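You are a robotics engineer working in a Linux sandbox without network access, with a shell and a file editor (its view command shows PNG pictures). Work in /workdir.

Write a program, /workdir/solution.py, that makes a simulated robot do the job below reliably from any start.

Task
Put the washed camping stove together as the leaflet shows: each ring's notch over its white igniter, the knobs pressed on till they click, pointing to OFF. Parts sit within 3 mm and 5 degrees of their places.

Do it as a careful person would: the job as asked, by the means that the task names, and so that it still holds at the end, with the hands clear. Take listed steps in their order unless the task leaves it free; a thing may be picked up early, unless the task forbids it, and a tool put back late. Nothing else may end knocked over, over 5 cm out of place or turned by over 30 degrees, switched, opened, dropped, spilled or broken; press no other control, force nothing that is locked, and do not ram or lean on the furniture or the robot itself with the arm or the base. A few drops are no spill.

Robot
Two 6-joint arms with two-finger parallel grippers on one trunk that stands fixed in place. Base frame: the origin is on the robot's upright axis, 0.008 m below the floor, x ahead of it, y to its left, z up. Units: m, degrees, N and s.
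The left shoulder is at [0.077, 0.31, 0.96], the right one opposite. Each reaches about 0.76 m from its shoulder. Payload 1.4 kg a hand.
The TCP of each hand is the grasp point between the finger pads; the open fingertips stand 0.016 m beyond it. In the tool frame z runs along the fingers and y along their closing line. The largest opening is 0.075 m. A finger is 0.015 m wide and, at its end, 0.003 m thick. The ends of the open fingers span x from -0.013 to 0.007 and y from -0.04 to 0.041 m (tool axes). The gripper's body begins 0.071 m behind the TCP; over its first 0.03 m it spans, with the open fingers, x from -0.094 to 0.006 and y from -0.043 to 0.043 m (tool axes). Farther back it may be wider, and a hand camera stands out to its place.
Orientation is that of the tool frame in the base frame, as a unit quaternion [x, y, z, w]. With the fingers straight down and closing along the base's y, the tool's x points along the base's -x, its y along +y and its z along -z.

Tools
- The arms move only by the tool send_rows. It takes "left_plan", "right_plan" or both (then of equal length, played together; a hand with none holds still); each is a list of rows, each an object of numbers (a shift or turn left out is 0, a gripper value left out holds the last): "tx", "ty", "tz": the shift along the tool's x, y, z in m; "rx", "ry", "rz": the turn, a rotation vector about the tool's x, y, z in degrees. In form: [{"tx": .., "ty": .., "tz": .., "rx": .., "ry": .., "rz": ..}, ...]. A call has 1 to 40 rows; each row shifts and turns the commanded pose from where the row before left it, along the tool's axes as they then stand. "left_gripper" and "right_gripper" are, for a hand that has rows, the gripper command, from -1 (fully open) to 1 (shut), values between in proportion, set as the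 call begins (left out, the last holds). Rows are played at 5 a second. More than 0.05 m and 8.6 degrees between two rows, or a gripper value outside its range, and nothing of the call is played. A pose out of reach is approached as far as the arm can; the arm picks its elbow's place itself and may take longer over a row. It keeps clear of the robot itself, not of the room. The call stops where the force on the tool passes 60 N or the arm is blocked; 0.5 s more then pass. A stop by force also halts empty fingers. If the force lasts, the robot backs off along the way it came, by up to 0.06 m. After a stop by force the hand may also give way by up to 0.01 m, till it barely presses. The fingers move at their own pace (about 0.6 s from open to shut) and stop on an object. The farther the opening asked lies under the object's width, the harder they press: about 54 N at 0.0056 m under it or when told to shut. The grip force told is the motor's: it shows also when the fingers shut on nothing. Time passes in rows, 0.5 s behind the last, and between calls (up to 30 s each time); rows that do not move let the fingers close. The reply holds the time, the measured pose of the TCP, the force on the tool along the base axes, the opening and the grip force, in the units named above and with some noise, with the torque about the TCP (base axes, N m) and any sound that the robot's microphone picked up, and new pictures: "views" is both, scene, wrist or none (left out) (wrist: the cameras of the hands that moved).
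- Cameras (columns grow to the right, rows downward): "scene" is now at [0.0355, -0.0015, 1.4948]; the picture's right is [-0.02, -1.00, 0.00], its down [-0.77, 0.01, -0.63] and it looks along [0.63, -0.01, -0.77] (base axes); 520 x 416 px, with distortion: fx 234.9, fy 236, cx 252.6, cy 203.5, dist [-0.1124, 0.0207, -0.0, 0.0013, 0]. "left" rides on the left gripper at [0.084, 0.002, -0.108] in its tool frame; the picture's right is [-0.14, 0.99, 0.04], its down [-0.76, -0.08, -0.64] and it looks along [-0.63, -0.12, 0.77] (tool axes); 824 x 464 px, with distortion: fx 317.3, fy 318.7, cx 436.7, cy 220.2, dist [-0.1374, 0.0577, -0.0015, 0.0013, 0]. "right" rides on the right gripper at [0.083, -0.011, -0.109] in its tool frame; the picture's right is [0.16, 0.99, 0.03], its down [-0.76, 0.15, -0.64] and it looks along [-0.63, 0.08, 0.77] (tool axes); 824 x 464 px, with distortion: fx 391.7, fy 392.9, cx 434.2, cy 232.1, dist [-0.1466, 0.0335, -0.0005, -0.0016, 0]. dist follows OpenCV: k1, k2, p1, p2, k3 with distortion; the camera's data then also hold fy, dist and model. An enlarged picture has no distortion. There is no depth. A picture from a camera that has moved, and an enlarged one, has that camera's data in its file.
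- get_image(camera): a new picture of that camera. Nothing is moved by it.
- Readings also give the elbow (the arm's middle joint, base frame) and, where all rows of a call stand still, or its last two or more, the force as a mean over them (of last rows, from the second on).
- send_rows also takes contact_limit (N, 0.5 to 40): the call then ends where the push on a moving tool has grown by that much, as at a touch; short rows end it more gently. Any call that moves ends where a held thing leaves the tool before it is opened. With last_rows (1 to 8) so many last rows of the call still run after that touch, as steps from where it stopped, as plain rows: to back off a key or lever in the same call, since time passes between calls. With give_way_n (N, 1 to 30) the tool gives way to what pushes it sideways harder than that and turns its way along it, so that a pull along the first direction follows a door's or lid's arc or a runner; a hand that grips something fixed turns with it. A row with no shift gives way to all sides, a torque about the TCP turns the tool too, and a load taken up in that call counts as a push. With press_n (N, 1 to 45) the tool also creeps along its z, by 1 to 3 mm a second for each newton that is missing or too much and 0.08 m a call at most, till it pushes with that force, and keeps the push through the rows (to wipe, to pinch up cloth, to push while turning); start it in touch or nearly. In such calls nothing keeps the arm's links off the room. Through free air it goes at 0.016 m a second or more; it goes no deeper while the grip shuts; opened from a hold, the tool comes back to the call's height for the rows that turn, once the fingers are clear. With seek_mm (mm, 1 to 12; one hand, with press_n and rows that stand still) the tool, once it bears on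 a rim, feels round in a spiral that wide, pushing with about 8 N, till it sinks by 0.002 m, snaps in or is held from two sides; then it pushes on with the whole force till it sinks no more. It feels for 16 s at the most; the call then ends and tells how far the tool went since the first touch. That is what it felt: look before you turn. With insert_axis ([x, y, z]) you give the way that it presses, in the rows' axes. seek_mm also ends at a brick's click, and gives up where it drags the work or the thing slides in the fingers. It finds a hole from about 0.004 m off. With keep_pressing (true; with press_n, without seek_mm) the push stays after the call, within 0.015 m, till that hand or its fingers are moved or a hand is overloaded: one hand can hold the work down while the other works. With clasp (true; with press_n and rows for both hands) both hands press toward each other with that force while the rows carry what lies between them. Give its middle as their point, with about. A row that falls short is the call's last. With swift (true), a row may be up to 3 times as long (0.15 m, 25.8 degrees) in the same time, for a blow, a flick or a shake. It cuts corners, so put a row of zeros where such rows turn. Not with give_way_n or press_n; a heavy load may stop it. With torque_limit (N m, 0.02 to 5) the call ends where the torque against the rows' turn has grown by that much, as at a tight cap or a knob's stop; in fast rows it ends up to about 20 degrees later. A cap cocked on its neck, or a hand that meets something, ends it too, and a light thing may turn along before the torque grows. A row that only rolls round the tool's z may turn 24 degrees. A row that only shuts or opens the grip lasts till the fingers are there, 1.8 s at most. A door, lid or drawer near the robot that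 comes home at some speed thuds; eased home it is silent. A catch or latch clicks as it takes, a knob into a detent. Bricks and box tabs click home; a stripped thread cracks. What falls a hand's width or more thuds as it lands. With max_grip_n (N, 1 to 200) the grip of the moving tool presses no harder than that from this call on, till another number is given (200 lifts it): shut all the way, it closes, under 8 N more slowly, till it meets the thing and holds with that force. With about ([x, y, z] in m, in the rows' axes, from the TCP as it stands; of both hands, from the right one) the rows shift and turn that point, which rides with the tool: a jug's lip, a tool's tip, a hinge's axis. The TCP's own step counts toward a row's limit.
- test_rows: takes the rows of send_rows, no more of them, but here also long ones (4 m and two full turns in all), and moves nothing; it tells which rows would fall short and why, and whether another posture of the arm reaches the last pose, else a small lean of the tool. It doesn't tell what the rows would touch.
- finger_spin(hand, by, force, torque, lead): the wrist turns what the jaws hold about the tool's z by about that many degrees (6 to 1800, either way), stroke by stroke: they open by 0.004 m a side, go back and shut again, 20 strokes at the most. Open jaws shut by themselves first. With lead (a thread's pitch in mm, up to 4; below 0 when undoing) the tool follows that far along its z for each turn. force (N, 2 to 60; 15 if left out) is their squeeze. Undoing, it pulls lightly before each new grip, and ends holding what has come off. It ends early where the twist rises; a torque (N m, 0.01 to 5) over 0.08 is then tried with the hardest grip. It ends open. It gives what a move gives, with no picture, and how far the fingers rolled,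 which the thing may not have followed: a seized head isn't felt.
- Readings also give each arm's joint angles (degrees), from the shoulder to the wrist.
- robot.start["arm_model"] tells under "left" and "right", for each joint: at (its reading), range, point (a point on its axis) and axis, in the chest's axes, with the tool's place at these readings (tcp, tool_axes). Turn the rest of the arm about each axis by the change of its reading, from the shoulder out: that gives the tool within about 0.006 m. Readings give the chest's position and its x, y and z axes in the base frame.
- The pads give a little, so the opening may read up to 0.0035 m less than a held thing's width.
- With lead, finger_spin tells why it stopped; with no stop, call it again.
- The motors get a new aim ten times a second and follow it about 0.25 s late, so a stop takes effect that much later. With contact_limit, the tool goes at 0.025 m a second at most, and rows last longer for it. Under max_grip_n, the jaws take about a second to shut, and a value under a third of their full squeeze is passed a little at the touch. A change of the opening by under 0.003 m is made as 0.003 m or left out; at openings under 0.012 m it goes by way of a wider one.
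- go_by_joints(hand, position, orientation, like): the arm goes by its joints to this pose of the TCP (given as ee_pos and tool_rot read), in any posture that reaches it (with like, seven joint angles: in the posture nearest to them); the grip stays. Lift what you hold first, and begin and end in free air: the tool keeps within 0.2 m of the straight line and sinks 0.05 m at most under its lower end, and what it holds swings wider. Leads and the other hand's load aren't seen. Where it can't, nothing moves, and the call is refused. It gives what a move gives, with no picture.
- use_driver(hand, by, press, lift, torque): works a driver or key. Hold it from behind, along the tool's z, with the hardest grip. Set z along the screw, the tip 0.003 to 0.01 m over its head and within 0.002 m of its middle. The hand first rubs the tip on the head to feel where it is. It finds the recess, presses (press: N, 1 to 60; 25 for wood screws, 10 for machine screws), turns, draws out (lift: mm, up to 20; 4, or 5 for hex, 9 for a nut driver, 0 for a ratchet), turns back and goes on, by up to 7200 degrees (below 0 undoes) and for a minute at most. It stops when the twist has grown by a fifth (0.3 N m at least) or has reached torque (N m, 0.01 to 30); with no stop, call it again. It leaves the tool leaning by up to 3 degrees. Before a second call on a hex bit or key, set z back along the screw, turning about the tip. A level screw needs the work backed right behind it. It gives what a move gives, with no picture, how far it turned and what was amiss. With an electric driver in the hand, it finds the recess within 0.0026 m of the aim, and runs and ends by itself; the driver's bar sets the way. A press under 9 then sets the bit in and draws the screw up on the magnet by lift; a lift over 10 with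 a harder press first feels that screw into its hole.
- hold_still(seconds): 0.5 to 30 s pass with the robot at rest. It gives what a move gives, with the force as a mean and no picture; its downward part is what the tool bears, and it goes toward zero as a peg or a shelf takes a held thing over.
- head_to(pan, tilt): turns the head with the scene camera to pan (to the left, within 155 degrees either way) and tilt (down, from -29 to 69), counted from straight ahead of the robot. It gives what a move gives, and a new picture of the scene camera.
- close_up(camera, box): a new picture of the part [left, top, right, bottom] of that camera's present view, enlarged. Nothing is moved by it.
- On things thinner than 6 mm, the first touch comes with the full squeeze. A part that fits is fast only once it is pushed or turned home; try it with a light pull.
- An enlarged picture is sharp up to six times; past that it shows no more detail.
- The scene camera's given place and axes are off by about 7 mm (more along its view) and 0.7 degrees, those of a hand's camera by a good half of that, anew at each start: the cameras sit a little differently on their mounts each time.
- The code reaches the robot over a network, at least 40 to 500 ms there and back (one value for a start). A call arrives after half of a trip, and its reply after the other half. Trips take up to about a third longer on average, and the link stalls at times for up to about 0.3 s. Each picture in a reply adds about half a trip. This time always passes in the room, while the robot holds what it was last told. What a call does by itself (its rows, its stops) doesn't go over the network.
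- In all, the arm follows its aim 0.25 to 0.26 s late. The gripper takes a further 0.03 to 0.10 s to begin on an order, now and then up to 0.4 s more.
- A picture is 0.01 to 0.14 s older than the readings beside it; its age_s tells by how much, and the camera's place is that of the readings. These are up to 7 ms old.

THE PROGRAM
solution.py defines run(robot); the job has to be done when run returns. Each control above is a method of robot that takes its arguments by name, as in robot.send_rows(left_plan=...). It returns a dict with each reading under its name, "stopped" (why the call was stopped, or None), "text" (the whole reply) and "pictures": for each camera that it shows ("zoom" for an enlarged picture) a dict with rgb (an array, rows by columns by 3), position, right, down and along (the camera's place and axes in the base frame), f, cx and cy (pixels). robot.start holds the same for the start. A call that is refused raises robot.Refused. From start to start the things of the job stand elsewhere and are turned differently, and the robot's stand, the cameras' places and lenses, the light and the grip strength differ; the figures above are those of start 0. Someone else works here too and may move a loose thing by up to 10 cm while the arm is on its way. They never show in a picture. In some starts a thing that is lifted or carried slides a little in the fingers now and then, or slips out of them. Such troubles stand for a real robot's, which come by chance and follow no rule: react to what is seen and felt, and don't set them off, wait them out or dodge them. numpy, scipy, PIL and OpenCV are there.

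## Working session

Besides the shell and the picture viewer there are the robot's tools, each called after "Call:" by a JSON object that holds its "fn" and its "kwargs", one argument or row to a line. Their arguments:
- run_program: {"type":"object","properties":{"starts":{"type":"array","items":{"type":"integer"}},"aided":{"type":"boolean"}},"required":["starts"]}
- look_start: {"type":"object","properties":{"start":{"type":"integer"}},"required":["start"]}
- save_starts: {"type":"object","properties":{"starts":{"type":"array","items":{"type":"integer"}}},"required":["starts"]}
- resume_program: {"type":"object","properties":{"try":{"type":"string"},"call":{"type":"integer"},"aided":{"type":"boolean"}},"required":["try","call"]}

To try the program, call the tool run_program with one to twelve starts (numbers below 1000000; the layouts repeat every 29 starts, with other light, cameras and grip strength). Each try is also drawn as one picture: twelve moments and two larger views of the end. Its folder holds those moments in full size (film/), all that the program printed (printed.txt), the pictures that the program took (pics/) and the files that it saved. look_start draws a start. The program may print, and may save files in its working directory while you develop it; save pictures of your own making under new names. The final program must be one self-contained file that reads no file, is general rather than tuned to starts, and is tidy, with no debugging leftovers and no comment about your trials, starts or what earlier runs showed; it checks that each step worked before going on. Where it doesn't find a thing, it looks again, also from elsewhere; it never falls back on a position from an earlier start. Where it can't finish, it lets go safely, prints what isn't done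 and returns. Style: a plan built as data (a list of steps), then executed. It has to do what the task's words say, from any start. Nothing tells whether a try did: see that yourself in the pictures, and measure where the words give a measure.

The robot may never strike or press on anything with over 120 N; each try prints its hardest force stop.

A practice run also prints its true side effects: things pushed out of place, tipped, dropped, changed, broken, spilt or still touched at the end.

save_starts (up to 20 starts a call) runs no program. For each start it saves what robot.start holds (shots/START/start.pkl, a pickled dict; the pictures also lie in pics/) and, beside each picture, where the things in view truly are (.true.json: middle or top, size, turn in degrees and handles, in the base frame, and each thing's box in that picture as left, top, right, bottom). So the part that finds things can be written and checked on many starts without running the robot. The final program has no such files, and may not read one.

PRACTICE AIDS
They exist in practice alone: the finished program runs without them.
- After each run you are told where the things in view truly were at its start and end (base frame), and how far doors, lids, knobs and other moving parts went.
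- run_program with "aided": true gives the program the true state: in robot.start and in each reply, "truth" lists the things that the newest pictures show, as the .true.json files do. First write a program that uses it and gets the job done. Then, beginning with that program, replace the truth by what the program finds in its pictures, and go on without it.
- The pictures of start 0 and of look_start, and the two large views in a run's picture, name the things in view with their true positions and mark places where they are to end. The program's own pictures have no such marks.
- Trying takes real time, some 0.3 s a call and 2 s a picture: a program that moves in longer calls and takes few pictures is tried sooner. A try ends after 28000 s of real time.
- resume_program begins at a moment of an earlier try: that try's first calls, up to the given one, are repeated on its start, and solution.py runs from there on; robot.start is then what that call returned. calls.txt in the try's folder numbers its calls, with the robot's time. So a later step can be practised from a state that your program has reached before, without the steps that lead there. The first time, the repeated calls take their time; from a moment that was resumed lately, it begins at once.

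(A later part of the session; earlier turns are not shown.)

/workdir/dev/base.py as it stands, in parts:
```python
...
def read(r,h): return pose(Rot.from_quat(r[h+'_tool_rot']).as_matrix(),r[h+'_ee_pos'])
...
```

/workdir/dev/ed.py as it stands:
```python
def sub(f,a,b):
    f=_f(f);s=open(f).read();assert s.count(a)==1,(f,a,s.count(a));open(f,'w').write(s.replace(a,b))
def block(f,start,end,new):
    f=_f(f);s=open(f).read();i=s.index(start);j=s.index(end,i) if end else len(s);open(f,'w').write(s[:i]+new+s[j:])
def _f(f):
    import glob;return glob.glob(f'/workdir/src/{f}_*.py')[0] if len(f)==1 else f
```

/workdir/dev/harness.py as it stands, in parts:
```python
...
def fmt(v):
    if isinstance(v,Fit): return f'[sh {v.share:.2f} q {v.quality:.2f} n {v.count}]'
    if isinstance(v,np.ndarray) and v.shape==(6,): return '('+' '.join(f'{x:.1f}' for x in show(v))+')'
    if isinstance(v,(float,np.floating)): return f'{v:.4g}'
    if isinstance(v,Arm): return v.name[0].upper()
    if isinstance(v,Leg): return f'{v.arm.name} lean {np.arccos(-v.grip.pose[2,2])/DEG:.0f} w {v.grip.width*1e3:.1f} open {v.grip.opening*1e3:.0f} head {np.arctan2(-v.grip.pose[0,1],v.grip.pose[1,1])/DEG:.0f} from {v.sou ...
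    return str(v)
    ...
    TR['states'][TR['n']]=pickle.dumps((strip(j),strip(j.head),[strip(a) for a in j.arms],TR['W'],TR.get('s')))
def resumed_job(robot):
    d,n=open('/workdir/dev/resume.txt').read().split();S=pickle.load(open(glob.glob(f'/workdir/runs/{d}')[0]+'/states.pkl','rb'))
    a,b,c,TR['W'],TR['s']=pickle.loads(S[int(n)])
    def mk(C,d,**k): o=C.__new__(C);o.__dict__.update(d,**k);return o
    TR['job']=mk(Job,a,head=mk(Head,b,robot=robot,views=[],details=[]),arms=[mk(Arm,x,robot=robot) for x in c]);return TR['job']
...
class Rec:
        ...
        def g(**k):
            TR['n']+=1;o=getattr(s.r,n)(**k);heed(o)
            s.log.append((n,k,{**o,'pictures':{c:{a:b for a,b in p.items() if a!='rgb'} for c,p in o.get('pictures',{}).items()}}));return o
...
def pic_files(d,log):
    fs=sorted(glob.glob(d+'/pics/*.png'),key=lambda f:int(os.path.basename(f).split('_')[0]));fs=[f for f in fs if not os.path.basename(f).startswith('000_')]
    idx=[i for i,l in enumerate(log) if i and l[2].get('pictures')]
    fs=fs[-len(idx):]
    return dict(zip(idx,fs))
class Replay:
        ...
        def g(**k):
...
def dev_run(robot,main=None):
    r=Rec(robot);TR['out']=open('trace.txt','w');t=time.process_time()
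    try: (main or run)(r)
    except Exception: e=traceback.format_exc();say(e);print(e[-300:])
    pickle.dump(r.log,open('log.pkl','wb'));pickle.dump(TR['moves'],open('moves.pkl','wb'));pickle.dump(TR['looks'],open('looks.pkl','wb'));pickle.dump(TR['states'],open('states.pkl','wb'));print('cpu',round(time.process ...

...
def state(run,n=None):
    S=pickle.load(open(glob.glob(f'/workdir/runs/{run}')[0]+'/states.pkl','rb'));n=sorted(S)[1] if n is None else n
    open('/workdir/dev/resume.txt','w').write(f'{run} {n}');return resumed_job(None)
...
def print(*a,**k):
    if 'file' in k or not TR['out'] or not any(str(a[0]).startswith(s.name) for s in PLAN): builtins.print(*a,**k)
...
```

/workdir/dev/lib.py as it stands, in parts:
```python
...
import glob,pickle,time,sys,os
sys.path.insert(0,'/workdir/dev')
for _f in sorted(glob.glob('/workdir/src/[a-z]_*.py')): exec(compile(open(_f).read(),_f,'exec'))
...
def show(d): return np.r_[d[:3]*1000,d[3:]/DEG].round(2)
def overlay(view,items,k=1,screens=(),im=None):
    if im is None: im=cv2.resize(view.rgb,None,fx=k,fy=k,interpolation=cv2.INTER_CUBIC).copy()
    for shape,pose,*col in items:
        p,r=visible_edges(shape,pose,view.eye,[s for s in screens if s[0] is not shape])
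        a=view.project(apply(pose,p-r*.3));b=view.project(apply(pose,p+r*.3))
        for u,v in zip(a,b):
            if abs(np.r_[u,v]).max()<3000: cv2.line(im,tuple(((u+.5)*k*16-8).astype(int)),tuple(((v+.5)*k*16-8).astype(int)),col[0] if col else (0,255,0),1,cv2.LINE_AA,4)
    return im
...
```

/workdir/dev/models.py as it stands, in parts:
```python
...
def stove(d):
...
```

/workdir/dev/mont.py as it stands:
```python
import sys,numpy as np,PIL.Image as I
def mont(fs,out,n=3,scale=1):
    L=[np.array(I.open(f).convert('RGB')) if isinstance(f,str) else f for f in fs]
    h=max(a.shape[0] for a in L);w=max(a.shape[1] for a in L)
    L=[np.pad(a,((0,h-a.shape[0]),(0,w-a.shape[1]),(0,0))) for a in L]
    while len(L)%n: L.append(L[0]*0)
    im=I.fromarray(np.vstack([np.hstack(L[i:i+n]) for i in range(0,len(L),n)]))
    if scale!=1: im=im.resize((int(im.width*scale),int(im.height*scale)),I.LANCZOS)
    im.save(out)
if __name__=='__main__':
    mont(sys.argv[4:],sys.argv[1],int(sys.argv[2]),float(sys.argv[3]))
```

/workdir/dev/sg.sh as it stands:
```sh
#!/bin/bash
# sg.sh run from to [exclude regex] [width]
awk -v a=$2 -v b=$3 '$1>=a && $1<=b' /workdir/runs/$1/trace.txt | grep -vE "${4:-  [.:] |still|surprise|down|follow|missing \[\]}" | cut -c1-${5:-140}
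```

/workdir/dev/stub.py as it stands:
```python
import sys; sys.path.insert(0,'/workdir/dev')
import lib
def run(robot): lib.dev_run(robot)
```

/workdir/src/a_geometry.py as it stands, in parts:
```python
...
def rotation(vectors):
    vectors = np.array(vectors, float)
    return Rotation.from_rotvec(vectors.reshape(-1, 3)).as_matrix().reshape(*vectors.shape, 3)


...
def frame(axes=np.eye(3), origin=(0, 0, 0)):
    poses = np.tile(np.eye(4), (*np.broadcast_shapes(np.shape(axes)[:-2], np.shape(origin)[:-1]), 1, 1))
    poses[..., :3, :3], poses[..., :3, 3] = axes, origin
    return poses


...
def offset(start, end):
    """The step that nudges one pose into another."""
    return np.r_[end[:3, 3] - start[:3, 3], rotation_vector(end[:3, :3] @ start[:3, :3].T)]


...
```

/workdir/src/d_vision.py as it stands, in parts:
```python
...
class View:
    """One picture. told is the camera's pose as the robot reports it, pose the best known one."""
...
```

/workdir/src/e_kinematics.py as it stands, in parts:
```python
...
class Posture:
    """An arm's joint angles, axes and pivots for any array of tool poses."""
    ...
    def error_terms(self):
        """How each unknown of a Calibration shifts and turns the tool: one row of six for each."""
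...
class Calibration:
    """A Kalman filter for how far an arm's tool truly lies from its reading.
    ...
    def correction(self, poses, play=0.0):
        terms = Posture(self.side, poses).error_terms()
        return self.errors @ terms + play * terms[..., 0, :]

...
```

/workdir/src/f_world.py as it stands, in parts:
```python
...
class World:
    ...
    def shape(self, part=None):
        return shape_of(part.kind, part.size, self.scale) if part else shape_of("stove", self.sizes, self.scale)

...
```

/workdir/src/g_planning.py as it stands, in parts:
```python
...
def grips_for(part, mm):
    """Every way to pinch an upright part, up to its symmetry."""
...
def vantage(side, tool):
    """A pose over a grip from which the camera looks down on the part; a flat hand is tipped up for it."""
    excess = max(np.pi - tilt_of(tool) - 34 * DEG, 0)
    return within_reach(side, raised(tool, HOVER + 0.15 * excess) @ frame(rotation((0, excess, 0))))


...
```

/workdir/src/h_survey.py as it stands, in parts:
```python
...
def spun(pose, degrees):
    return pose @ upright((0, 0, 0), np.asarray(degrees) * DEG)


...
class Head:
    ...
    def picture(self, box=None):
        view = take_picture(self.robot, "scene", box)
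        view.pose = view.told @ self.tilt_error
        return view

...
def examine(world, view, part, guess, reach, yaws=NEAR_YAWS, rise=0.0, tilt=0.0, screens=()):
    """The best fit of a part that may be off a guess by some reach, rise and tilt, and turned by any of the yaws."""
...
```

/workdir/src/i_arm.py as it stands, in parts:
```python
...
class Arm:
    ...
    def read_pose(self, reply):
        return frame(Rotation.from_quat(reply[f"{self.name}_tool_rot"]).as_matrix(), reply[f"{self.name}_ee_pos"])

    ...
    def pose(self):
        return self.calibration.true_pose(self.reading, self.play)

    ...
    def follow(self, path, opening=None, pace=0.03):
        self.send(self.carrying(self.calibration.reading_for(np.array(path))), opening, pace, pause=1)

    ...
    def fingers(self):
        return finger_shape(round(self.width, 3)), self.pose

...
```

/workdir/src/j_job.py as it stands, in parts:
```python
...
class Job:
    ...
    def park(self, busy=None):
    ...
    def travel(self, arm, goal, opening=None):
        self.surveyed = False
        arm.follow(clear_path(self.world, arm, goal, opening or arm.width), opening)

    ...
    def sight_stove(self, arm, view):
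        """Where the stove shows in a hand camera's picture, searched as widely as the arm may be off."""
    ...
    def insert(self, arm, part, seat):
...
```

View /workdir/v/a.png

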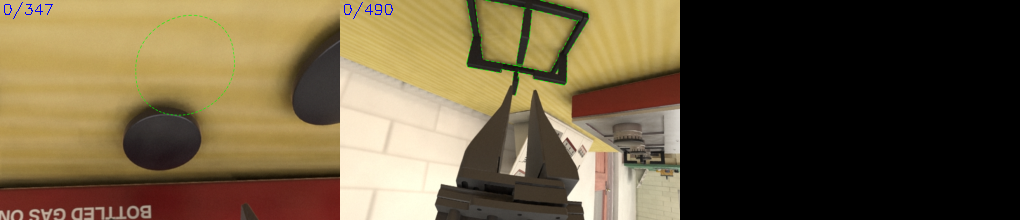

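```bash
cd /workdir; echo "022_start0 497" > dev/resume.txt; cat > solution.py <<'E'
import sys; sys.path.insert(0,'/workdir/dev')
import lib
from lib import *
def main(r):
    j=Job(r);a=j.arms[1];v=a.picture();w=j.world;p=min(w.parts,key=lambda p:norm(p.pose[:3,3]-a.pose[:3,3]))
    res=examine(w,v,p,p.pose,10*MM,rise=4*MM,tilt=DEG,screens=[a.fingers()]);print(fmt(res),show(offset(p.pose,res.pose)),show(offset(np.eye(4),inv(res.pose)@a.pose)))
    cv2.imwrite('/workdir/v/a.png',np.hstack([overlay(v,[(w.shape(p),p.pose),(*a.fingers(),(255,0,0))],k=2)[:500,500:1200],v.rgb[:250,250:600].repeat(2,0).repeat(2,1)])[...,::-1])
def run(robot): lib.dev_run(robot,main)
E
grep -E "fingers (left|right)" runs/022_start0/trace.txt; dev/sg.sh 022_start0 562 578 "  [:.] |down" 130
```

```text
11 fingers left [sh 0.97 q 0.87 n 99] (-1.1 2.2 -6.2 0.0 -0.1 -0.0)
25 fingers right [sh 0.93 q 0.83 n 97] (2.2 -1.4 -1.4 0.0 0.2 -0.0)
562 follow [sh 0.80 q 0.66 n 134] (-0.1 0.3 -0.0 -0.0 0.0 0.0)
562 still knob [sh 1.00 q 0.94 n 36] (0.0 -0.0 -0.0 -0.0 0.0 -0.1)
562 still knob [sh 1.00 q 0.94 n 36] (0.0 -0.0 -0.0 0.0 0.0 0.1)
562 still knob [sh 1.00 q 0.95 n 33] (0.0 0.0 -0.0 -0.0 0.0 0.0)
562 still support [sh 0.88 q 0.81 n 120] (-0.3 0.1 -0.0 0.1 0.1 -0.0)
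562 still support [sh 0.93 q 0.86 n 140] (-0.2 0.1 -0.1 0.1 0.0 0.1)
562 still support [sh 0.99 q 0.95 n 172] (1.7 1.1 -0.1 -0.0 -0.1 0.2)
562 still small cap [sh 1.00 q 0.89 n 21] (-1.2 1.0 -0.0 -0.0 0.0 0.0)
562 still large cap [sh 1.00 q 0.93 n 36] (-0.3 -0.6 -0.0 0.0 0.0 -0.0)
562 still medium cap [sh 1.00 q 0.83 n 21] (-0.8 0.3 -0.0 -0.0 0.0 0.0)
562 missing []
562 margin 0.002
562 leg support 2 right lean 34 w 7.2 open 19 head -0 from [ 0.69 -0.34] to [ 0.65 -0.09] last True
564 stove R [sh 0.68 q 0.57 n 84] (-3.2 10.9 -1.7 0.2 0.4 0.9)
564 spot support [sh 0.96 q 0.91 n 151] moved (4.4 -11.1 1.8 -0.2 -0.2 -0.7) truth-est [-4.8 10.3 -3.3] yaw 0.6 tilt 0/0.3
574 width 0.0071 0.007222
577 stove R [sh 0.62 q 0.52 n 80] (-4.3 12.7 -3.9 0.2 0.7 1.1)
577 hold support [sh 0.94 q 0.89 n 149] moved (-0.2 0.1 -0.5 0.4 0.5 -0.0) truth-est [-5.6 11.9 -5.1] yaw 0.6 tilt 1/0.6
```

Call:
{"fn": "resume_program", "kwargs": {
  "try": "022_start0",
  "call": 497,
  "aided": true
}}

```text
start 0: the program ran to its end; ended at 645 s after 1 calls; force stops 0; side effects: cs support is still touched; picture: runs/023_start0/film.png
truly, at the start (base frame, m): medium burner ring middle [0.492, 0.27, 0.76], turned -93.0 degrees; medium burner cap middle [0.449, 0.019, 0.753], turned -111.0 degrees; pan support middle [0.608, 0.555, 0.769], turned -28.0 degrees; small burner ring middle [0.549, -0.299, 0.76], turned -165.0 degrees; small burner cap middle [0.405, -0.358, 0.753], turned 18.0 degrees; pan support middle [0.744, 0.464, 0.769], turned 139.0 degrees; large burner ring middle [0.487, -0.423, 0.76], turned 15.0 degrees; large burner cap middle [0.452, 0.11, 0.753], turned -72.0 degrees; pan support middle [0.696, -0.331, 0.769], turned 121.0 degrees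; stove knob middle [0.492, 0.177, 0.76], turned 113.0 degrees; stove knob middle [0.391, -0.196, 0.76], turned -54.0 degrees; stove knob middle [0.42, -0.095, 0.76], turned -20.0 degrees; camping stove middle [0.653, 0.065, 0.784], turned -98.0 degrees
truly, at the end (base frame, m): medium burner ring middle [0.696, 0.21, 0.812], turned -99.0 degrees; medium burner cap middle [0.695, 0.21, 0.823], turned -120.0 degrees; pan support middle [0.696, 0.21, 0.82], turned -98.0 degrees; small burner ring middle [0.675, 0.062, 0.812], turned -101.0 degrees; small burner cap middle [0.675, 0.062, 0.823], turned -156.0 degrees; pan support middle [0.744, 0.464, 0.769], turned 139.0 degrees; large burner ring middle [0.654, -0.086, 0.812], turned -99.0 degrees; large burner cap middle [0.653, -0.086, 0.823], turned -66.0 degrees; pan support middle [0.697, -0.33, 0.769], turned 121.0 degrees; stove knob middle [0.492, 0.177, 0.76], turned 113.0 degrees; stove knob middle [0.391, -0.196, 0.76], turned -54.0 degrees; stove knob middle [0.42, -0.095, 0.76], turned -20.0 degrees; camping stove middle [0.653, 0.065, 0.784], turned -98.0 degrees
[sh 0.95 q 0.90 n 176] [-1.67  7.85 -2.73  0.11  0.24  0.6 ] [-43.49  -8.88  60.4   -0.37 137.04  -2.32]
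cpu 0
```

View /workdir/v/a.png

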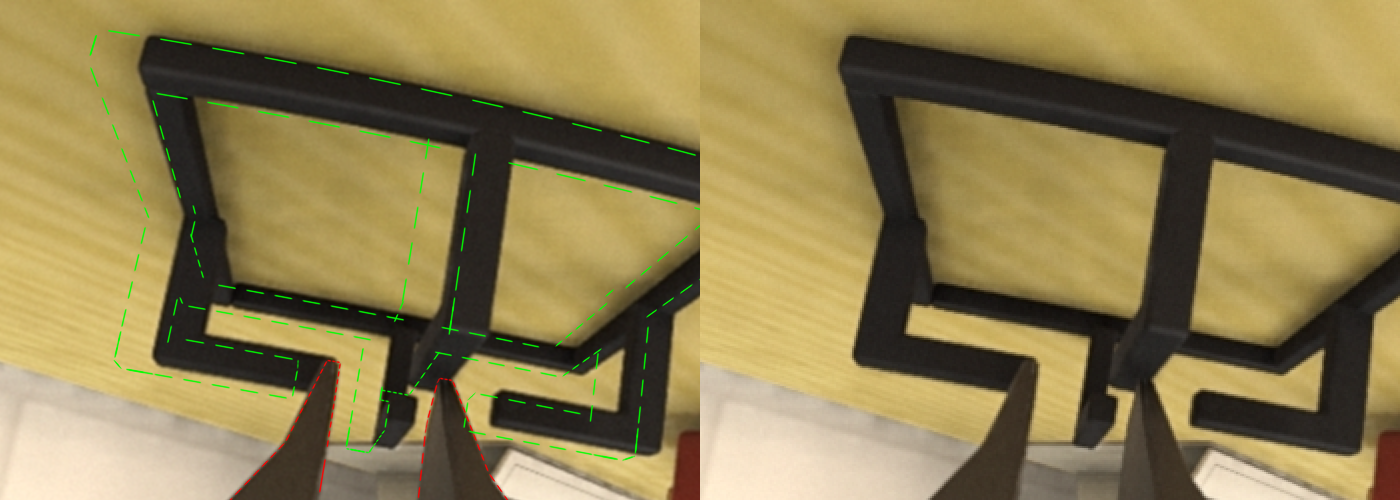

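```bash
cd /workdir/dev; cp stub.py ../solution.py; cat > g1.py <<'E'
from lib import *
import lib
lib.trace=lambda *a:None
for run in sys.argv[1:]:
    d='/workdir/runs/'+run;L=pickle.load(open(d+'/log.pkl','rb'));F=pic_files(d,L);S=sorted(pickle.load(open(d+'/states.pkl','rb')));out=[];cur=None
    for i,(n,k,o) in enumerate(L[:780]):
        if n=='get_image' and k['camera']!='scene':
            s=max([x for x in S if x<=i] or S[:1])
            if s!=cur: j=state(run,s);cur=s
            a=j.arms[k['camera']=='right'];v=View({**o['pictures'][a.name],'rgb':np.array(PIL.Image.open(F[i]).convert('RGB'))})
            a.reading=v.told@inv(a.told_mount);a.play=0;a.width=next(L[q][2][a.name+'_width'] for q in range(i,-1,-1) if a.name+'_width' in L[q][2]);v.pose=a.pose@a.mount
            r=j.sight_stove(a,v)
            if r: out.append((i,a.name,a.reading,j.world.stove@inv(r.pose)@a.pose,r.doubt,r.share))
    pickle.dump(out,open(d+'/sight.pkl','wb'));print(run,len(out))
E
python g1.py 022_start0 022_start1 022_start24 020_start10 & python g1.py 022_start21 022_start27 020_start3 020_start0; wait
cat > g2.py <<'E'
from lib import *
import matplotlib;matplotlib.use('Agg');import matplotlib.pyplot as plt
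E
python -c "import matplotlib" 
```

```text
022_start21 70
022_start27 73
020_start3 47
020_start0 32Traceback (most recent call last):
  File "/workdir/dev/g1.py", line 9, in <module>
    if s!=cur: j=state(run,s);cur=s
                 ~~~~~^^^^^^^
  File "/workdir/dev/harness.py", line 114, in state
    open('/workdir/dev/resume.txt','w').write(f'{run} {n}');return resumed_job(None)
                                                                   ~~~~~~~~~~~^^^^^^
  File "/workdir/dev/harness.py", line 26, in resumed_job
    a,b,c,TR['W'],TR['s']=pickle.loads(S[int(n)])
                                       ~^^^^^^^^
KeyError: 367
Traceback (most recent call last):
  File "<string>", line 1, in <module>
    import matplotlib
ModuleNotFoundError: No module named 'matplotlib'
```

```bash
cd /workdir/dev; python - <<'E'
from ed import *
sub('harness.py',"def resumed_job(robot):\n    d,n=open('/workdir/dev/resume.txt').read().split()","def resumed_job(robot,at=None):\n    d,n=at or open('/workdir/dev/resume.txt').read().split()")
sub('harness.py',"open('/workdir/dev/resume.txt','w').write(f'{run} {n}');return resumed_job(None)","return resumed_job(None,(run,n))")
E
python g1.py 022_start0 022_start1 022_start24 020_start10 >/dev/null & python g1.py 022_start21 022_start27 020_start3 020_start0 >/dev/null; wait
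cat > g2.py <<'E'
from lib import *
def load(run,name):
    d='/workdir/runs/'+run;S=[s for s in pickle.load(open(d+'/sight.pkl','rb')) if s[1]==name and s[5]>.8];M=[(m[0],m[3]) for m in pickle.load(open(d+'/moves.pkl','rb')) if m[1]==name]
    H=sorted(M+[(s[0],s[2]) for s in S],key=lambda x:x[0]);q=Posture(SIDES[name],np.array([h[1] for h in H])).angles
    return S,[h[0] for h in H],q
def plays(ns,q,B):
    p=0;P={ns[0]:0}
    for i in range(1,len(ns)): p=np.clip(p+q[i-1]-q[i],-B,B);P[ns[i]]=p
    return P
def solve(S,name,extra):
    A=[];y=[];E=[]
    for s,e in zip(S,extra):
        T=Posture(SIDES[name],s[2]).error_terms();N=2*s[4]+T[:9].T@np.diag(Calibration.SPREAD[:9]**2)@T[:9];Wt=np.linalg.cholesky(inv(N)).T
        A.append(Wt@np.r_[T[9:],[T[j]*v for j,v in e]].T);y.append(Wt@offset(s[2],s[3]));E.append(Wt@T[0])
    A,y,E=np.array(A),np.array(y),np.array(E);w=np.ones(len(S));pr=np.diag(np.r_[Calibration.SPREAD[9:],[10]*len(e)]**-2.)
    for _ in range(6):
        x=np.linalg.solve(np.einsum('n,nij,nik->jk',w,A,A)+pr,np.einsum('n,nij,ni->j',w,A,y));r=y-A@x;c=(r*r).sum(1);w=1/(1+c/12)
    return x,c,(r*E).sum(1)/(E*E).sum(1)
if __name__=='__main__':
 for run in sys.argv[1:]:
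  for name in SIDES:
    S,ns,q=load(run,name);o=[]
    for B in (.05,.11,.2,.3,.45):
        P=plays(ns,q[:,0],B*DEG);x,c,r0=solve(S,name,[[(0,P[s[0]]/B)] for s in S]);o.append(f'{x[-1]:.2f}/{np.log(1+c/12).mean():.3f}')
    print(run[4:],name[0],len(S),*o,'big',[(s[0],round(float(r/DEG),2)) for s,r,cc in zip(S,r0,c) if cc>20][:8])
E
python g2.py 022_start0 020_start0 022_start1 022_start24 020_start10 022_start21 022_start27 020_start3
```

```text
start0 l 43 0.11/0.195 0.13/0.162 0.13/0.164 0.12/0.178 0.12/0.180 big []
start0 r 29 0.10/0.186 0.12/0.141 0.12/0.141 0.12/0.153 0.10/0.165 big []
start0 l 15 0.11/0.134 0.13/0.106 0.14/0.105 0.13/0.116 0.11/0.132 big []
start0 r 17 0.09/0.126 0.10/0.105 0.11/0.089 0.11/0.088 0.10/0.089 big []
start1 l 38 0.12/0.219 0.14/0.185 0.14/0.173 0.13/0.184 0.12/0.198 big [(417, -0.27)]
start1 r 32 0.09/0.260 0.11/0.238 0.10/0.240 0.10/0.243 0.09/0.248 big [(326, -1.18)]
start24 l 35 0.10/0.220 0.12/0.189 0.13/0.175 0.12/0.183 0.11/0.192 big [(405, -0.25)]
start24 r 28 0.09/0.193 0.13/0.148 0.13/0.144 0.12/0.151 0.12/0.157 big [(365, 0.24)]
start10 l 60 0.06/0.183 0.11/0.145 0.13/0.132 0.11/0.142 0.09/0.156 big []
start10 r 7 0.22/0.068 0.17/0.037 0.13/0.038 0.12/0.038 0.11/0.042 big []
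start21 l 42 0.09/0.195 0.11/0.160 0.12/0.147 0.11/0.158 0.11/0.165 big []
start21 r 22 0.07/0.241 0.11/0.201 0.12/0.189 0.11/0.191 0.10/0.199 big []
start27 l 32 0.09/0.160 0.12/0.122 0.12/0.117 0.12/0.128 0.10/0.141 big [(346, -0.14)]
start27 r 38 0.11/0.175 0.15/0.125 0.15/0.106 0.14/0.113 0.13/0.124 big [(380, 0.13)]
start3 l 30 0.08/0.244 0.10/0.223 0.10/0.219 0.09/0.224 0.09/0.228 big []
start3 r 14 0.04/0.124 0.08/0.115 0.13/0.114 0.19/0.114 0.28/0.114 big []
```

```bash
cd /workdir; grep -A1 -E "^[0-9]+ stove R" runs/022_start0/trace.txt | grep -E "stove|surpr" | awk '$1>=355 && $1<600' | cut -c1-80 | paste -sd' ' | sed 's/ \([0-9]* stove\)/\n\1/g'; grep -A1 -E "^[0-9]+ stove R" runs/022_start1/trace.txt | grep -E "stove|surpr" | awk '$1>=290 && $1<350' | cut -c1-80| paste -sd' ' | sed 's/ \([0-9]* stove\)/\n\1/g'; cd dev; python - <<'E'
from lib import *
L=pickle.load(open('/workdir/runs/022_start0/log.pkl','rb'));j=state('022_start0',487);a=j.arms[1]
for i in (489,490,491,492,494,495,497,548,549,563,564,565,571,576):
    o=L[i][2]
    if L[i][0]=='send_rows': R=a.read_pose(o);print(i,o['right_joint angles'],(Posture(-1,R).angles/DEG).round(1),R[:3,3]*1e3,o['chest axes'][0])
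    else: R=View({**o['pictures']['right'],'rgb':np.zeros((4,4,3))}).told@inv(a.told_mount);print(i,'pic',(Posture(-1,R).angles/DEG).round(1),R[:3,3]*1e3,show(a.calibration.correction(R)))
E
```

```text
361 stove R [sh 0.95 q 0.76 n 196] (0.7 -0.4 0.1 -0.0 0.0 0.1) 361 surprise 1.485
375 stove R [sh 0.99 q 0.88 n 192] (-0.8 -0.5 -0.2 -0.0 -0.0 -0.1) 375 surprise 2.675
382 stove R [sh 0.98 q 0.85 n 184] (-0.5 -0.2 -0.9 0.1 0.1 0.0) 382 surprise 6.077
385 stove R [sh 0.98 q 0.85 n 175] (0.3 0.2 0.7 0.0 -0.1 0.0) 385 surprise 11.39
394 stove R [sh 1.00 q 0.86 n 170] (-0.3 0.8 0.1 -0.0 -0.0 0.1) 394 surprise 4.623
400 stove R [sh 0.95 q 0.82 n 208] (-0.4 -0.1 0.1 -0.1 -0.1 0.0) 400 surprise 1.418
490 stove R [sh 0.71 q 0.58 n 118] (-3.2 11.5 -1.5 0.1 0.3 0.6) 490 surprise 125.7
549 stove R [sh 0.78 q 0.64 n 65] (-4.0 7.6 -0.7 0.1 0.1 -0.1) 549 surprise 43.64
564 stove R [sh 0.68 q 0.57 n 84] (-3.2 10.9 -1.7 0.2 0.4 0.9)
577 stove R [sh 0.62 q 0.52 n 80] (-4.3 12.7 -3.9 0.2 0.7 1.1)
579 stove R [sh 0.82 q 0.72 n 80] (-1.3 1.3 -1.6 0.2 0.3 0.4) 579 surprise 14.32
583 stove R [sh 0.63 q 0.52 n 52] (0.4 -1.5 -0.4 0.1 0.1 0.0)
592 stove R [sh 0.82 q 0.72 n 49] (0.2 -0.6 -0.1 0.1 -0.1 0.1) 592 surprise 1.579
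597 stove R [sh 0.97 q 0.82 n 31] (-1.3 -0.2 1.1 -0.4 -0.9 -0.3)
290 stove R [sh 0.96 q 0.82 n 114] (-0.1 -1.0 0.9 -0.1 -0.1 -0.2) 290 surprise 4.025
302 stove R [sh 0.99 q 0.85 n 134] (-1.6 -0.1 0.4 -0.0 0.1 0.1) 302 surprise 3.91
305 stove R [sh 0.97 q 0.83 n 137] (-0.8 -0.6 0.3 -0.1 0.0 -0.1) 305 surprise 1.952
320 stove R [sh 0.96 q 0.81 n 151] (0.7 -1.1 -0.0 0.0 -0.0 -0.1) 320 surprise 5.486
326 stove R [sh 0.87 q 0.76 n 172] (8.2 -9.7 -2.9 -0.0 0.4 -0.9) 326 surprise 338.9
489 [-7.5, 63.7, 0.0, 41.3, 43.2, 72.6, -35.3] [ -7.5  63.6  41.5  43.1  17.4 -35.3] [ 662.8 -354.   847.9] [1.0, 0.0, 0.0]
490 pic [ -7.6  63.8  41.2  43.3  17.5 -35.4] [ 662.97 -354.32  848.02] [-10.72  -9.78  -3.68   3.91   3.69  -1.16]
491 [-9.3, 60.5, 0.0, 54.9, 29.2, 68.6, -34.8] [ -9.3  60.5  54.9  29.1  21.5 -34.8] [ 663.6 -360.9  824.4] [1.0, 0.0, 0.0]
492 [-9.4, 59.4, 0.0, 57.4, 26.1, 68.4, -34.6] [ -9.4  59.5  57.3  26.2  21.5 -34.7] [ 665.8 -361.6  825.9] [1.0, 0.0, 0.0]
494 [-9.1, 59.3, 0.0, 58.5, 25.4, 68.4, -34.4] [ -9.1  59.2  58.7  25.3  21.6 -34.4] [ 663.4 -357.7  821.5] [1.0, 0.0, 0.0]
495 [-8.9, 59.4, 0.0, 59.0, 23.9, 68.4, -34.4] [ -8.9  59.5  58.8  24.1  21.6 -34.4] [ 666.5 -356.6  820.2] [1.0, 0.0, 0.0]
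497 [-8.9, 58.6, 0.0, 63.0, 18.7, 67.9, -34.2] [ -8.9  58.6  63.   18.7  22.1 -34.3] [ 668.2 -355.4  815. ] [1.0, 0.0, 0.0002]
548 [-7.4, 60.8, 0.0, 46.8, 40.9, 72.4, -35.2] [ -7.4  60.8  46.8  40.9  17.5 -35.2] [ 655.3 -351.3  848. ] [1.0, 0.0, 0.0]
549 pic [ -7.5  60.9  46.6  41.   17.7 -35.3] [ 655.59 -351.52  848.05] [-10.68  -9.62  -3.5    3.9    3.69  -1.18]
563 [-7.4, 66.0, 0.0, 40.1, 42.1, 72.4, -35.4] [ -7.4  66.   40.1  42.1  17.7 -35.4] [ 667.5 -352.6  834.2] [1.0, 0.0, 0.0]
564 pic [ -7.4  66.1  39.9  42.2  17.7 -35.5] [ 667.63 -352.86  834.23] [-10.79 -10.08  -3.74   3.9    3.71  -1.16]
565 [-8.3, 67.9, 0.0, 36.0, 44.0, 72.3, -35.8] [ -8.3  67.8  36.2  43.8  17.7 -35.8] [ 671.7 -362.8  836.2] [1.0, 0.0, 0.0]
571 [-7.9, 67.5, 0.0, 45.5, 34.9, 72.3, -35.7] [ -7.9  67.6  45.4  34.9  17.8 -35.8] [ 668.4 -358.   797.9] [1.0, 0.0, 0.0]
576 [-8.1, 67.1, 0.0, 38.1, 43.3, 72.2, -35.9] [ -8.1  67.   38.3  43.1  17.9 -35.9] [ 668.1 -359.9  832.9] [1.0, 0.0, -0.0001]
```

```bash
cd /workdir/dev; cat > g3.py <<'E'
from g2 import *
for run in sys.argv[1:]:
  for name in SIDES:
    S,ns,q=load(run,name);P=plays(ns,q[:,0],.15*DEG);x,c,r0=solve(S,name,[[(0,P[s[0]]/.15)] for s in S])
    for s in pickle.load(open(f'/workdir/runs/{run}/sight.pkl','rb')):
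        if s[1]!=name: continue
        po=Posture(SIDES[name],s[2]);T=po.error_terms();r=offset(s[2],s[3])-x[:-1]@T[9:]-x[-1]*P[max(n for n in P if n<=s[0])]/.15*T[0];R=rotation(UP*po.angles[0])
        if norm(r[:3])>3.2*MM or po.angles[2]<50*DEG: print(run[9:],name[0],s[0],(po.angles/DEG).round().astype(int),fmt(np.r_[r[:3]@R,r[3:]@R]),round(s[5],2),(np.diag(s[4])[:3].sum()**.5/MM).round(1))
E
python g3.py 022_start0 020_start0 022_start1 022_start24 020_start10 022_start21 022_start27 020_start3
```

```text
0 l 14 [-52  52  42  67  31 -56] (-1.0 0.3 0.1 -0.1 0.0 -0.1) 0.93 0.7
0 l 127 [-9 61 49 26  2 -1] (-0.2 -0.3 0.4 0.0 -0.0 0.0) 0.99 0.2
0 l 145 [-9 61 38 47  2 -1] (0.2 0.5 0.1 0.0 -0.0 0.0) 0.92 0.2
0 l 179 [-39  37  87  27 -18  29] (-4.7 1.1 3.4 0.3 0.5 -0.2) 0.98 3.7
0 l 215 [-21  63  31  53   0   1] (0.4 0.9 0.0 -0.0 0.1 0.0) 0.86 0.2
0 l 299 [-21  58  37  51   0   1] (0.5 -0.1 0.0 -0.0 0.0 -0.1) 0.87 0.3
0 l 302 [-21  60  35  52   0   1] (0.1 -0.2 0.1 0.0 0.1 -0.0) 0.89 0.2
0 l 311 [-21  63  48  20   0   0] (-0.2 0.1 -0.4 0.0 0.0 0.0) 0.97 0.2
0 l 343 [-21  59  36  51   0   1] (0.2 0.9 0.1 -0.1 0.0 0.1) 0.89 0.2
0 l 448 [-9 61 35 50  2 -1] (-0.3 -0.2 0.5 0.0 0.1 -0.0) 0.96 0.3
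0 l 469 [-9 61 40 45  2 -1] (-0.8 -0.9 -0.8 -0.1 0.2 -0.1) 0.88 0.3
0 l 473 [-9 61 45 40  2 -1] (-0.7 -0.4 -0.9 -0.1 0.3 -0.1) 0.92 0.2
0 l 486 [-9 62 38 47  2 -1] (0.3 0.6 0.1 -0.1 0.1 -0.0) 0.76 0.3
0 l 544 [-24  62  32  54  11 -14] (-0.1 0.2 0.2 -0.0 0.1 -0.1) 0.75 0.4
0 r 109 [21 60 40 41 -2 -3] (-1.2 -0.1 0.1 -0.0 -0.0 -0.1) 0.9 0.3
0 r 400 [21 57 44 41 -2 -3] (-0.5 0.2 0.2 -0.1 -0.0 -0.0) 0.91 0.4
0 r 490 [ -8  64  41  43  18 -35] (-4.5 11.7 -1.2 -0.0 0.3 0.7) 0.72 1.1
0 r 549 [ -7  61  47  41  18 -35] (-2.3 8.4 -0.8 0.0 0.2 0.5) 0.74 1.4
0 r 564 [ -7  66  40  42  18 -35] (-4.5 11.3 -1.1 -0.0 0.4 1.0) 0.71 1.2
0 r 579 [ 27  58  42  45 -22  27] (-0.5 1.8 -1.5 0.3 0.2 0.4) 0.82 0.4
0 r 618 [ 28  54  50  55 -14  32] (-0.0 -0.0 -0.3 -0.1 -0.1 0.0) 0.87 0.5
0 r 644 [ 28  54  50  56 -14  32] (0.1 -0.7 -0.3 -0.1 -0.1 -0.0) 0.86 0.4
0 l 14 [-52  52  42  67  31 -56] (-0.6 0.2 -0.2 0.0 -0.0 -0.2) 0.93 0.7
0 l 119 [-8 61 49 26  2 -1] (-0.3 0.1 -0.1 -0.0 0.0 0.1) 0.99 0.2
0 l 185 [-21  62  49  19  -1   1] (-0.5 0.2 0.3 -0.0 -0.0 -0.1) 0.96 0.2
1 l 116 [-17  59  47  39   5  -5] (-0.2 -0.1 -0.7 0.0 0.1 0.0) 0.92 0.2
1 l 199 [-31  55  46  42   4  -4] (-0.3 0.3 -0.5 0.1 0.0 0.0) 0.94 0.2
1 l 253 [-17  59  43  42   5  -5] (-0.4 0.7 0.1 -0.0 0.1 0.0) 0.95 0.2
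1 l 335 [  1  36  99  10  10 -13] (-2.4 3.2 3.7 0.2 0.2 -0.2) 0.99 4.9
1 l 346 [  1  36  99  10  10 -13] (-1.9 2.2 2.2 0.3 0.3 -0.3) 0.98 4.0
1 r 33 [ 51  55  42  67 -29  59] (-0.3 -0.1 -0.4 0.0 0.0 0.1) 0.94 0.4
1 r 138 [12 58 46 50  4 -5] (-0.2 0.3 -0.0 0.0 -0.0 0.0) 0.87 0.2
1 r 144 [11 60 49 47  4 -5] (-0.3 -0.0 -0.1 0.0 0.1 -0.1) 0.82 0.2
1 r 161 [11 59 47 50  4 -5] (-0.1 0.4 -0.0 -0.0 0.0 0.0) 0.86 0.2
1 r 271 [11 57 47 50  4 -4] (-0.2 1.2 -0.2 -0.0 0.0 0.1) 0.84 0.3
1 r 275 [11 59 49 47  4 -5] (-0.2 0.1 -0.3 -0.0 0.0 -0.0) 0.83 0.3
1 r 287 [11 59 45 52  4 -5] (-0.3 0.2 -0.4 -0.0 0.0 0.0) 0.89 0.3
1 r 302 [25 60 49 26 -3  6] (-0.8 0.6 0.6 0.0 -0.0 0.0) 0.99 0.4
1 r 326 [25 70 19 60 -2  7] (3.0 -12.9 -2.7 0.1 0.3 -1.0) 0.86 0.3
24 l 314 [-25  57  49  36  -1  -1] (-1.3 0.1 -0.1 -0.0 0.1 -0.1) 0.94 0.3
24 l 323 [ 30  32 103  19 -14  29] (-0.3 3.4 1.4 0.1 0.1 0.1) 0.98 4.4
24 r 32 [ 20  57  44  61  32 -54] (0.5 -0.3 0.2 0.0 -0.1 -0.1) 0.9 0.2
24 r 53 [ -3  14 135  34  28 -94] (-6.4 -6.8 2.1 -0.0 0.3 -0.3) 0.8 5.2
24 r 63 [ -3  14 135  34  29 -94] (-4.3 -4.3 1.4 -0.0 0.2 -0.4) 0.77 4.0
24 r 101 [31 66 42 28  5 -2] (-0.6 -0.6 0.4 -0.1 -0.0 -0.1) 0.91 0.2
24 r 107 [31 67 42 26  6 -3] (-0.3 0.1 -0.1 -0.1 0.0 0.0) 0.82 0.1
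24 r 117 [31 67 47 21  6 -2] (-0.0 -0.1 0.1 -0.0 -0.0 -0.0) 0.85 0.1
24 r 123 [31 63 36 48  5 -2] (-0.1 -0.0 0.5 0.0 -0.0 0.1) 0.95 0.2
10 l 65 [-13  60  44  52 -15  36] (-0.2 0.7 0.4 -0.1 0.0 -0.0) 0.87 0.2
10 l 73 [-13  61  46  50 -15  36] (-0.5 0.1 -0.1 -0.0 -0.0 0.0) 0.81 0.1
10 l 85 [-13  61  50  45 -15  36] (-0.4 0.2 0.0 -0.0 -0.0 -0.0) 0.84 0.1
10 l 90 [-13  61  45  51 -15  36] (-0.3 0.4 -0.2 -0.0 -0.0 0.0) 0.97 0.1
10 r 35 [45 55 50 41  2 -3] (0.0 0.1 -0.2 -0.0 0.0 0.0) 0.96 0.4
10 r 37 [45 55 50 41  2 -3] (0.0 0.2 -0.3 -0.0 0.0 -0.0) 0.96 0.4
21 l 11 [-9 42 50 68 -1  2] (0.5 -0.1 -0.4 0.0 0.1 0.1) 0.93 0.4
21 l 12 [-9 42 50 68 -1  2] (0.3 -0.2 -0.3 0.0 0.1 0.1) 0.93 0.4
21 l 18 [ 10  52  44  70 -32  59] (-0.6 -0.1 1.2 0.1 0.0 0.1) 0.97 0.8
21 l 54 [-28  59  50  38   1  -5] (0.6 0.2 0.1 -0.0 -0.1 0.1) 0.91 0.2
21 l 139 [-39  59  49  40  23 -34] (-0.1 -0.3 0.1 -0.0 0.1 -0.1) 0.91 0.2
21 l 149 [-38  61  41  51  19 -35] (-0.3 0.0 -0.1 -0.0 0.1 0.0) 0.99 0.2
21 l 240 [-11  63  47  26   2  -5] (-0.2 0.1 0.1 -0.0 -0.0 0.1) 0.95 0.2
21 l 244 [-11  64  49  23   2  -5] (-0.1 -0.8 0.1 0.0 0.0 0.1) 0.91 0.2
21 l 261 [-10  64  34  50   2  -5] (-0.2 0.2 -0.1 -0.0 0.0 0.0) 0.91 0.2
21 l 273 [-54  65  39  49  19 -36] (-0.5 0.4 -0.2 -0.0 0.1 -0.1) 0.95 0.5
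21 l 332 [-24  65  48  17   2  -4] (-0.3 -0.5 0.1 0.0 -0.0 -0.0) 0.99 0.3
21 l 385 [-24  61  32  54   0  -4] (-0.1 0.2 -0.1 -0.0 0.0 -0.1) 0.96 0.3
21 l 445 [-11  63  46  28   1  -5] (-0.3 -0.7 -0.1 -0.0 0.0 -0.1) 0.99 0.2
21 l 448 [-10  64  48  24   1  -5] (-0.1 -0.8 0.0 0.0 0.1 0.0) 1.0 0.2
21 l 461 [-10  61  39  48   1  -5] (-0.1 -0.1 -0.2 -0.0 0.1 -0.0) 0.94 0.2
21 l 480 [-11  62  39  46   1  -5] (-0.8 -0.8 -0.8 -0.1 0.2 -0.1) 0.85 0.3
21 l 492 [-11  63  44  41   1  -6] (-8.3 0.3 1.0 0.5 0.1 1.0) 0.75 0.6
21 l 505 [-11  63  38  46   1  -5] (-0.3 -0.1 0.4 0.0 0.0 0.1) 0.97 0.8
21 l 653 [-29  56  49  50   9 -23] (-0.3 0.4 0.1 0.1 -0.1 0.0) 0.89 0.2
21 l 672 [-28  64  38  52   0  -5] (1.6 1.5 -0.1 -0.0 -0.1 -0.1) 0.97 0.2
21 l 696 [-28  63  40  51   0  -5] (-0.5 0.1 -0.1 -0.0 -0.1 -0.0) 0.9 0.2
21 l 722 [-28  63  40  51   0  -5] (-0.5 0.1 -0.3 0.0 -0.1 -0.1) 0.91 0.2
21 l 748 [-28  63  40  51   0  -5] (-0.4 0.2 -0.2 0.0 -0.2 -0.1) 0.92 0.2
21 r 103 [26 65 50  6  9 -7] (-0.6 -1.5 0.4 0.0 -0.0 -0.2) 0.94 0.1
21 r 108 [26 68 48  6  9 -8] (-0.5 -0.8 0.7 -0.1 -0.1 -0.1) 0.82 0.1
21 r 122 [ 27  55  45  43   6 -10] (-0.7 -0.7 -0.4 0.0 0.0 -0.0) 0.94 0.3
21 r 155 [ 34  58  43  59 -31  59] (-0.4 -0.2 -0.1 -0.1 0.0 0.0) 0.94 0.2
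27 l 346 [-20  61  37  63   3  -5] (-2.3 -1.5 -0.9 -0.1 0.5 -0.2) 0.82 0.4
27 l 351 [-19  60  43  56   3  -4] (-3.3 -0.7 1.9 0.4 1.2 0.9) 0.73 0.6
27 l 366 [-20  60  39  60   3  -5] (-0.2 0.6 0.0 -0.0 0.0 -0.0) 0.98 0.4
27 l 413 [-38  50  64  29  16 -19] (-1.2 -3.1 -2.3 -0.1 0.4 -0.4) 0.8 0.5
27 l 476 [-39  57  47  63   6 -24] (-0.1 0.2 -0.1 -0.0 -0.0 -0.0) 0.91 0.2
27 l 500 [-39  56  49  62   7 -24] (-0.1 0.1 -0.5 0.0 0.0 -0.0) 0.91 0.2
27 r 63 [ 26  60  44  47   3 -11] (-0.1 -0.1 0.2 -0.0 -0.1 0.0) 0.9 0.1
27 r 66 [ 27  61  44  46   2 -10] (-0.3 -0.1 0.3 0.0 -0.0 0.0) 0.88 0.1
27 r 80 [ 27  61  49  41   3 -10] (-0.3 -0.1 -0.1 -0.0 0.0 -0.0) 0.89 0.1
27 r 86 [27 60 44 47  2 -9] (-0.4 -0.1 -0.1 0.0 0.0 0.1) 0.96 0.1
3 l 11 [-13  40  50  70   1  -3] (0.1 0.0 -0.6 -0.1 0.0 -0.1) 0.94 0.4
3 l 12 [-13  40  50  70   1  -3] (0.1 0.1 -0.6 -0.1 0.0 -0.1) 0.94 0.4
3 l 20 [-31  46  50  68  32 -62] (-0.5 -0.1 -0.2 -0.0 0.1 -0.0) 0.94 0.3
3 l 51 [-28  64  41  41   5  -7] (-0.3 0.2 -0.1 0.0 -0.1 0.1) 0.95 0.3
3 l 167 [24 45 39 74  2 -1] (-0.3 -0.2 1.7 0.2 0.2 0.1) 1.0 1.3
3 l 171 [-6 47 35 76  1 -1] (0.1 -0.0 -0.4 -0.1 0.1 -0.1) 0.97 0.3
3 l 175 [-36  49  32  77   1  -2] (-0.8 0.5 -0.4 -0.0 -0.0 -0.1) 0.94 0.7
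3 l 266 [24 46 37 75  2 -1] (-0.1 1.4 2.1 0.1 0.3 0.1) 1.0 1.4
3 l 268 [-6 10 92 79  1 -1] (2.4 -3.6 -7.4 0.8 -0.9 0.0) 0.77 2.6
3 l 271 [-6 48 34 76  1 -1] (-0.0 -0.1 -0.4 -0.1 0.1 -0.1) 0.97 0.3
3 l 275 [-36  49  31  78   1  -2] (-0.8 1.3 0.4 0.0 -0.1 -0.0) 0.93 0.7
3 l 311 [ 17  65  44  46 -48  57] (-1.1 -0.6 -0.4 -0.1 0.2 0.0) 0.86 0.2
3 l 316 [ 17  67  43  45 -48  58] (-0.8 -1.1 -0.0 -0.1 0.1 -0.1) 0.75 0.3
3 l 331 [ 17  67  42  46 -48  58] (-0.5 -0.5 -0.1 -0.1 0.1 -0.0) 0.79 0.3
3 r 185 [ 4 42 45 67  2  1] (0.4 0.5 -1.4 0.1 0.2 0.1) 0.91 1.7
3 r 191 [35 41 45 68  2  3] (0.5 -0.6 -0.0 0.0 -0.0 0.1) 0.97 1.0
3 r 285 [ 4 42 44 69  2  1] (-1.4 -0.8 1.3 0.0 0.1 -0.0) 0.95 1.8
```

```bash
cd /workdir; echo "022_start0 487" > dev/resume.txt; cat > solution.py <<'E'
import sys; sys.path.insert(0,'/workdir/dev')
import lib
from lib import *
def main(r):
    j=Job(r);a=j.arms[1];w=j.world;p=min(w.parts,key=lambda p:norm(p.pose[:2,3]-[.69,-.34]))
    j.park(a);g=next(g for g in grips_for(p,w.mm) if abs(g.lean-40*DEG)<.01);T=max((spun(p.pose,90*k)@g.pose for k in range(4)),key=a.leeway)
    V=vantage(-1,T);j.travel(a,V,.019)
    def m(tag):
        v=a.picture();res=examine(w,v,p,p.pose,15*MM,rise=4*MM,tilt=DEG,screens=[a.fingers()]);print(tag,fmt(res)[9:15],fmt(-offset(p.pose,res.pose)),(Posture(-1,a.reading).angles/DEG).round(1))
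    m('van');r.hold_still(seconds=3);m('wait')
    for d in ([-10,0,0],[-20,0,0],[-40,0,0],[0,0,0],[0,20,0],[0,-20,0],[0,-50,0],[0,0,0]):
        a.follow([frame(origin=np.array(d)*MM)@V]);m(d)
    for e in (3,6,12,0):
        a.follow([V@frame(rotation((0,-e*DEG,0)))]);m(e)
def run(robot): lib.dev_run(robot,main)
E
```

```text
(no output)
```

Call:
{"fn": "resume_program", "kwargs": {
  "try": "022_start0",
  "call": 487
}}

```text
start 0: the program ran to its end; ended at 659 s after 29 calls; force stops 0; side effects: none; picture: runs/024_start0/film.png
truly, at the start (base frame, m): medium burner ring middle [0.492, 0.27, 0.76], turned -93.0 degrees; medium burner cap middle [0.449, 0.019, 0.753], turned -111.0 degrees; pan support middle [0.608, 0.555, 0.769], turned -28.0 degrees; small burner ring middle [0.549, -0.299, 0.76], turned -165.0 degrees; small burner cap middle [0.405, -0.358, 0.753], turned 18.0 degrees; pan support middle [0.744, 0.464, 0.769], turned 139.0 degrees; large burner ring middle [0.487, -0.423, 0.76], turned 15.0 degrees; large burner cap middle [0.452, 0.11, 0.753], turned -72.0 degrees; pan support middle [0.696, -0.331, 0.769], turned 121.0 degrees; stove knob middle [0.492, 0.177, 0.76], turned 113.0 degrees; stove knob middle [0.391, -0.196, 0.76], turned -54.0 degrees; stove knob middle [0.42, -0.095, 0.76], turned -20.0 degrees; camping stove middle [0.653, 0.065, 0.784], turned -98.0 degrees
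truly, at the end (base frame, m): medium burner ring middle [0.696, 0.21, 0.812], turned -99.0 degrees; medium burner cap middle [0.695, 0.21, 0.823], turned -120.0 degrees; pan support middle [0.696, 0.21, 0.82], turned -98.0 degrees; small burner ring middle [0.675, 0.062, 0.812], turned -101.0 degrees; small burner cap middle [0.675, 0.062, 0.823], turned -156.0 degrees; pan support middle [0.744, 0.464, 0.769], turned 139.0 degrees; large burner ring middle [0.654, -0.086, 0.812], turned -99.0 degrees; large burner cap middle [0.653, -0.086, 0.823], turned -66.0 degrees; pan support middle [0.696, -0.331, 0.769], turned 121.0 degrees; stove knob middle [0.492, 0.177, 0.76], turned 113.0 degrees; stove knob middle [0.391, -0.196, 0.76], turned -54.0 degrees; stove knob middle [0.42, -0.095, 0.76], turned -20.0 degrees; camping stove middle [0.653, 0.065, 0.784], turned -98.0 degrees
van q 0.89 (-3.4 10.5 -2.3 0.1 0.0 0.7) [ -7.5  64.2  40.3  43.7  17.3 -35.5]
wait q 0.89 (-3.4 10.5 -2.8 0.1 0.1 0.7) [ -7.5  64.2  40.3  43.7  17.3 -35.5]
[-10, 0, 0] q 0.90 (-0.7 7.0 -2.7 0.1 0.0 0.5) [ -7.4  61.   48.   40.5  17.4 -35.7]
[-20, 0, 0] q 0.90 (1.1 1.6 -2.2 -0.0 -0.1 0.1) [ -7.6  57.4  54.5  37.4  17.4 -35.9]
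[-40, 0, 0] q 0.90 (1.7 1.4 -1.8 0.0 -0.1 0.1) [ -7.9  51.6  65.5  32.4  17.6 -36.2]
[0, 0, 0] q 0.89 (-3.1 10.2 -2.9 0.1 0.1 0.7) [ -7.5  64.   40.8  43.7  17.5 -36. ]
[0, 20, 0] q 0.89 (-2.4 8.0 -2.9 0.1 0.1 0.6) [ -5.4  63.6  43.2  41.8  17.  -34. ]
[0, -20, 0] q 0.91 (-5.2 16.1 -3.8 0.2 0.2 1.1) [ -9.4  66.9  34.7  47.3  18.6 -37.5]
[0, -50, 0] q 0.39 (-5.5 18.0 -5.4 0.3 0.3 1.6) [-12.4  74.2  20.2  55.9  19.7 -40.5]
[0, 0, 0] q 0.87 (-3.7 11.4 -4.2 0.1 0.2 0.8) [ -7.5  65.1  39.8  44.2  17.9 -35.8]
3 q 0.90 (-0.4 4.9 -2.3 0.0 -0.1 0.4) [ -7.8  61.2  48.6  36.8  19.3 -35.3]
6 q 0.88 (0.9 1.2 -1.9 -0.0 -0.1 0.1) [ -8.4  58.7  54.5  31.2  21.1 -34.8]
12 q 0.87 (1.4 0.9 -1.9 -0.0 -0.1 0.1) [ -9.5  54.2  65.7  19.1  24.8 -33.1]
0 q 0.88 (-3.1 11.2 -2.6 0.2 0.1 0.8) [ -7.6  64.   40.9  43.3  18.3 -35.5]
cpu 2
```

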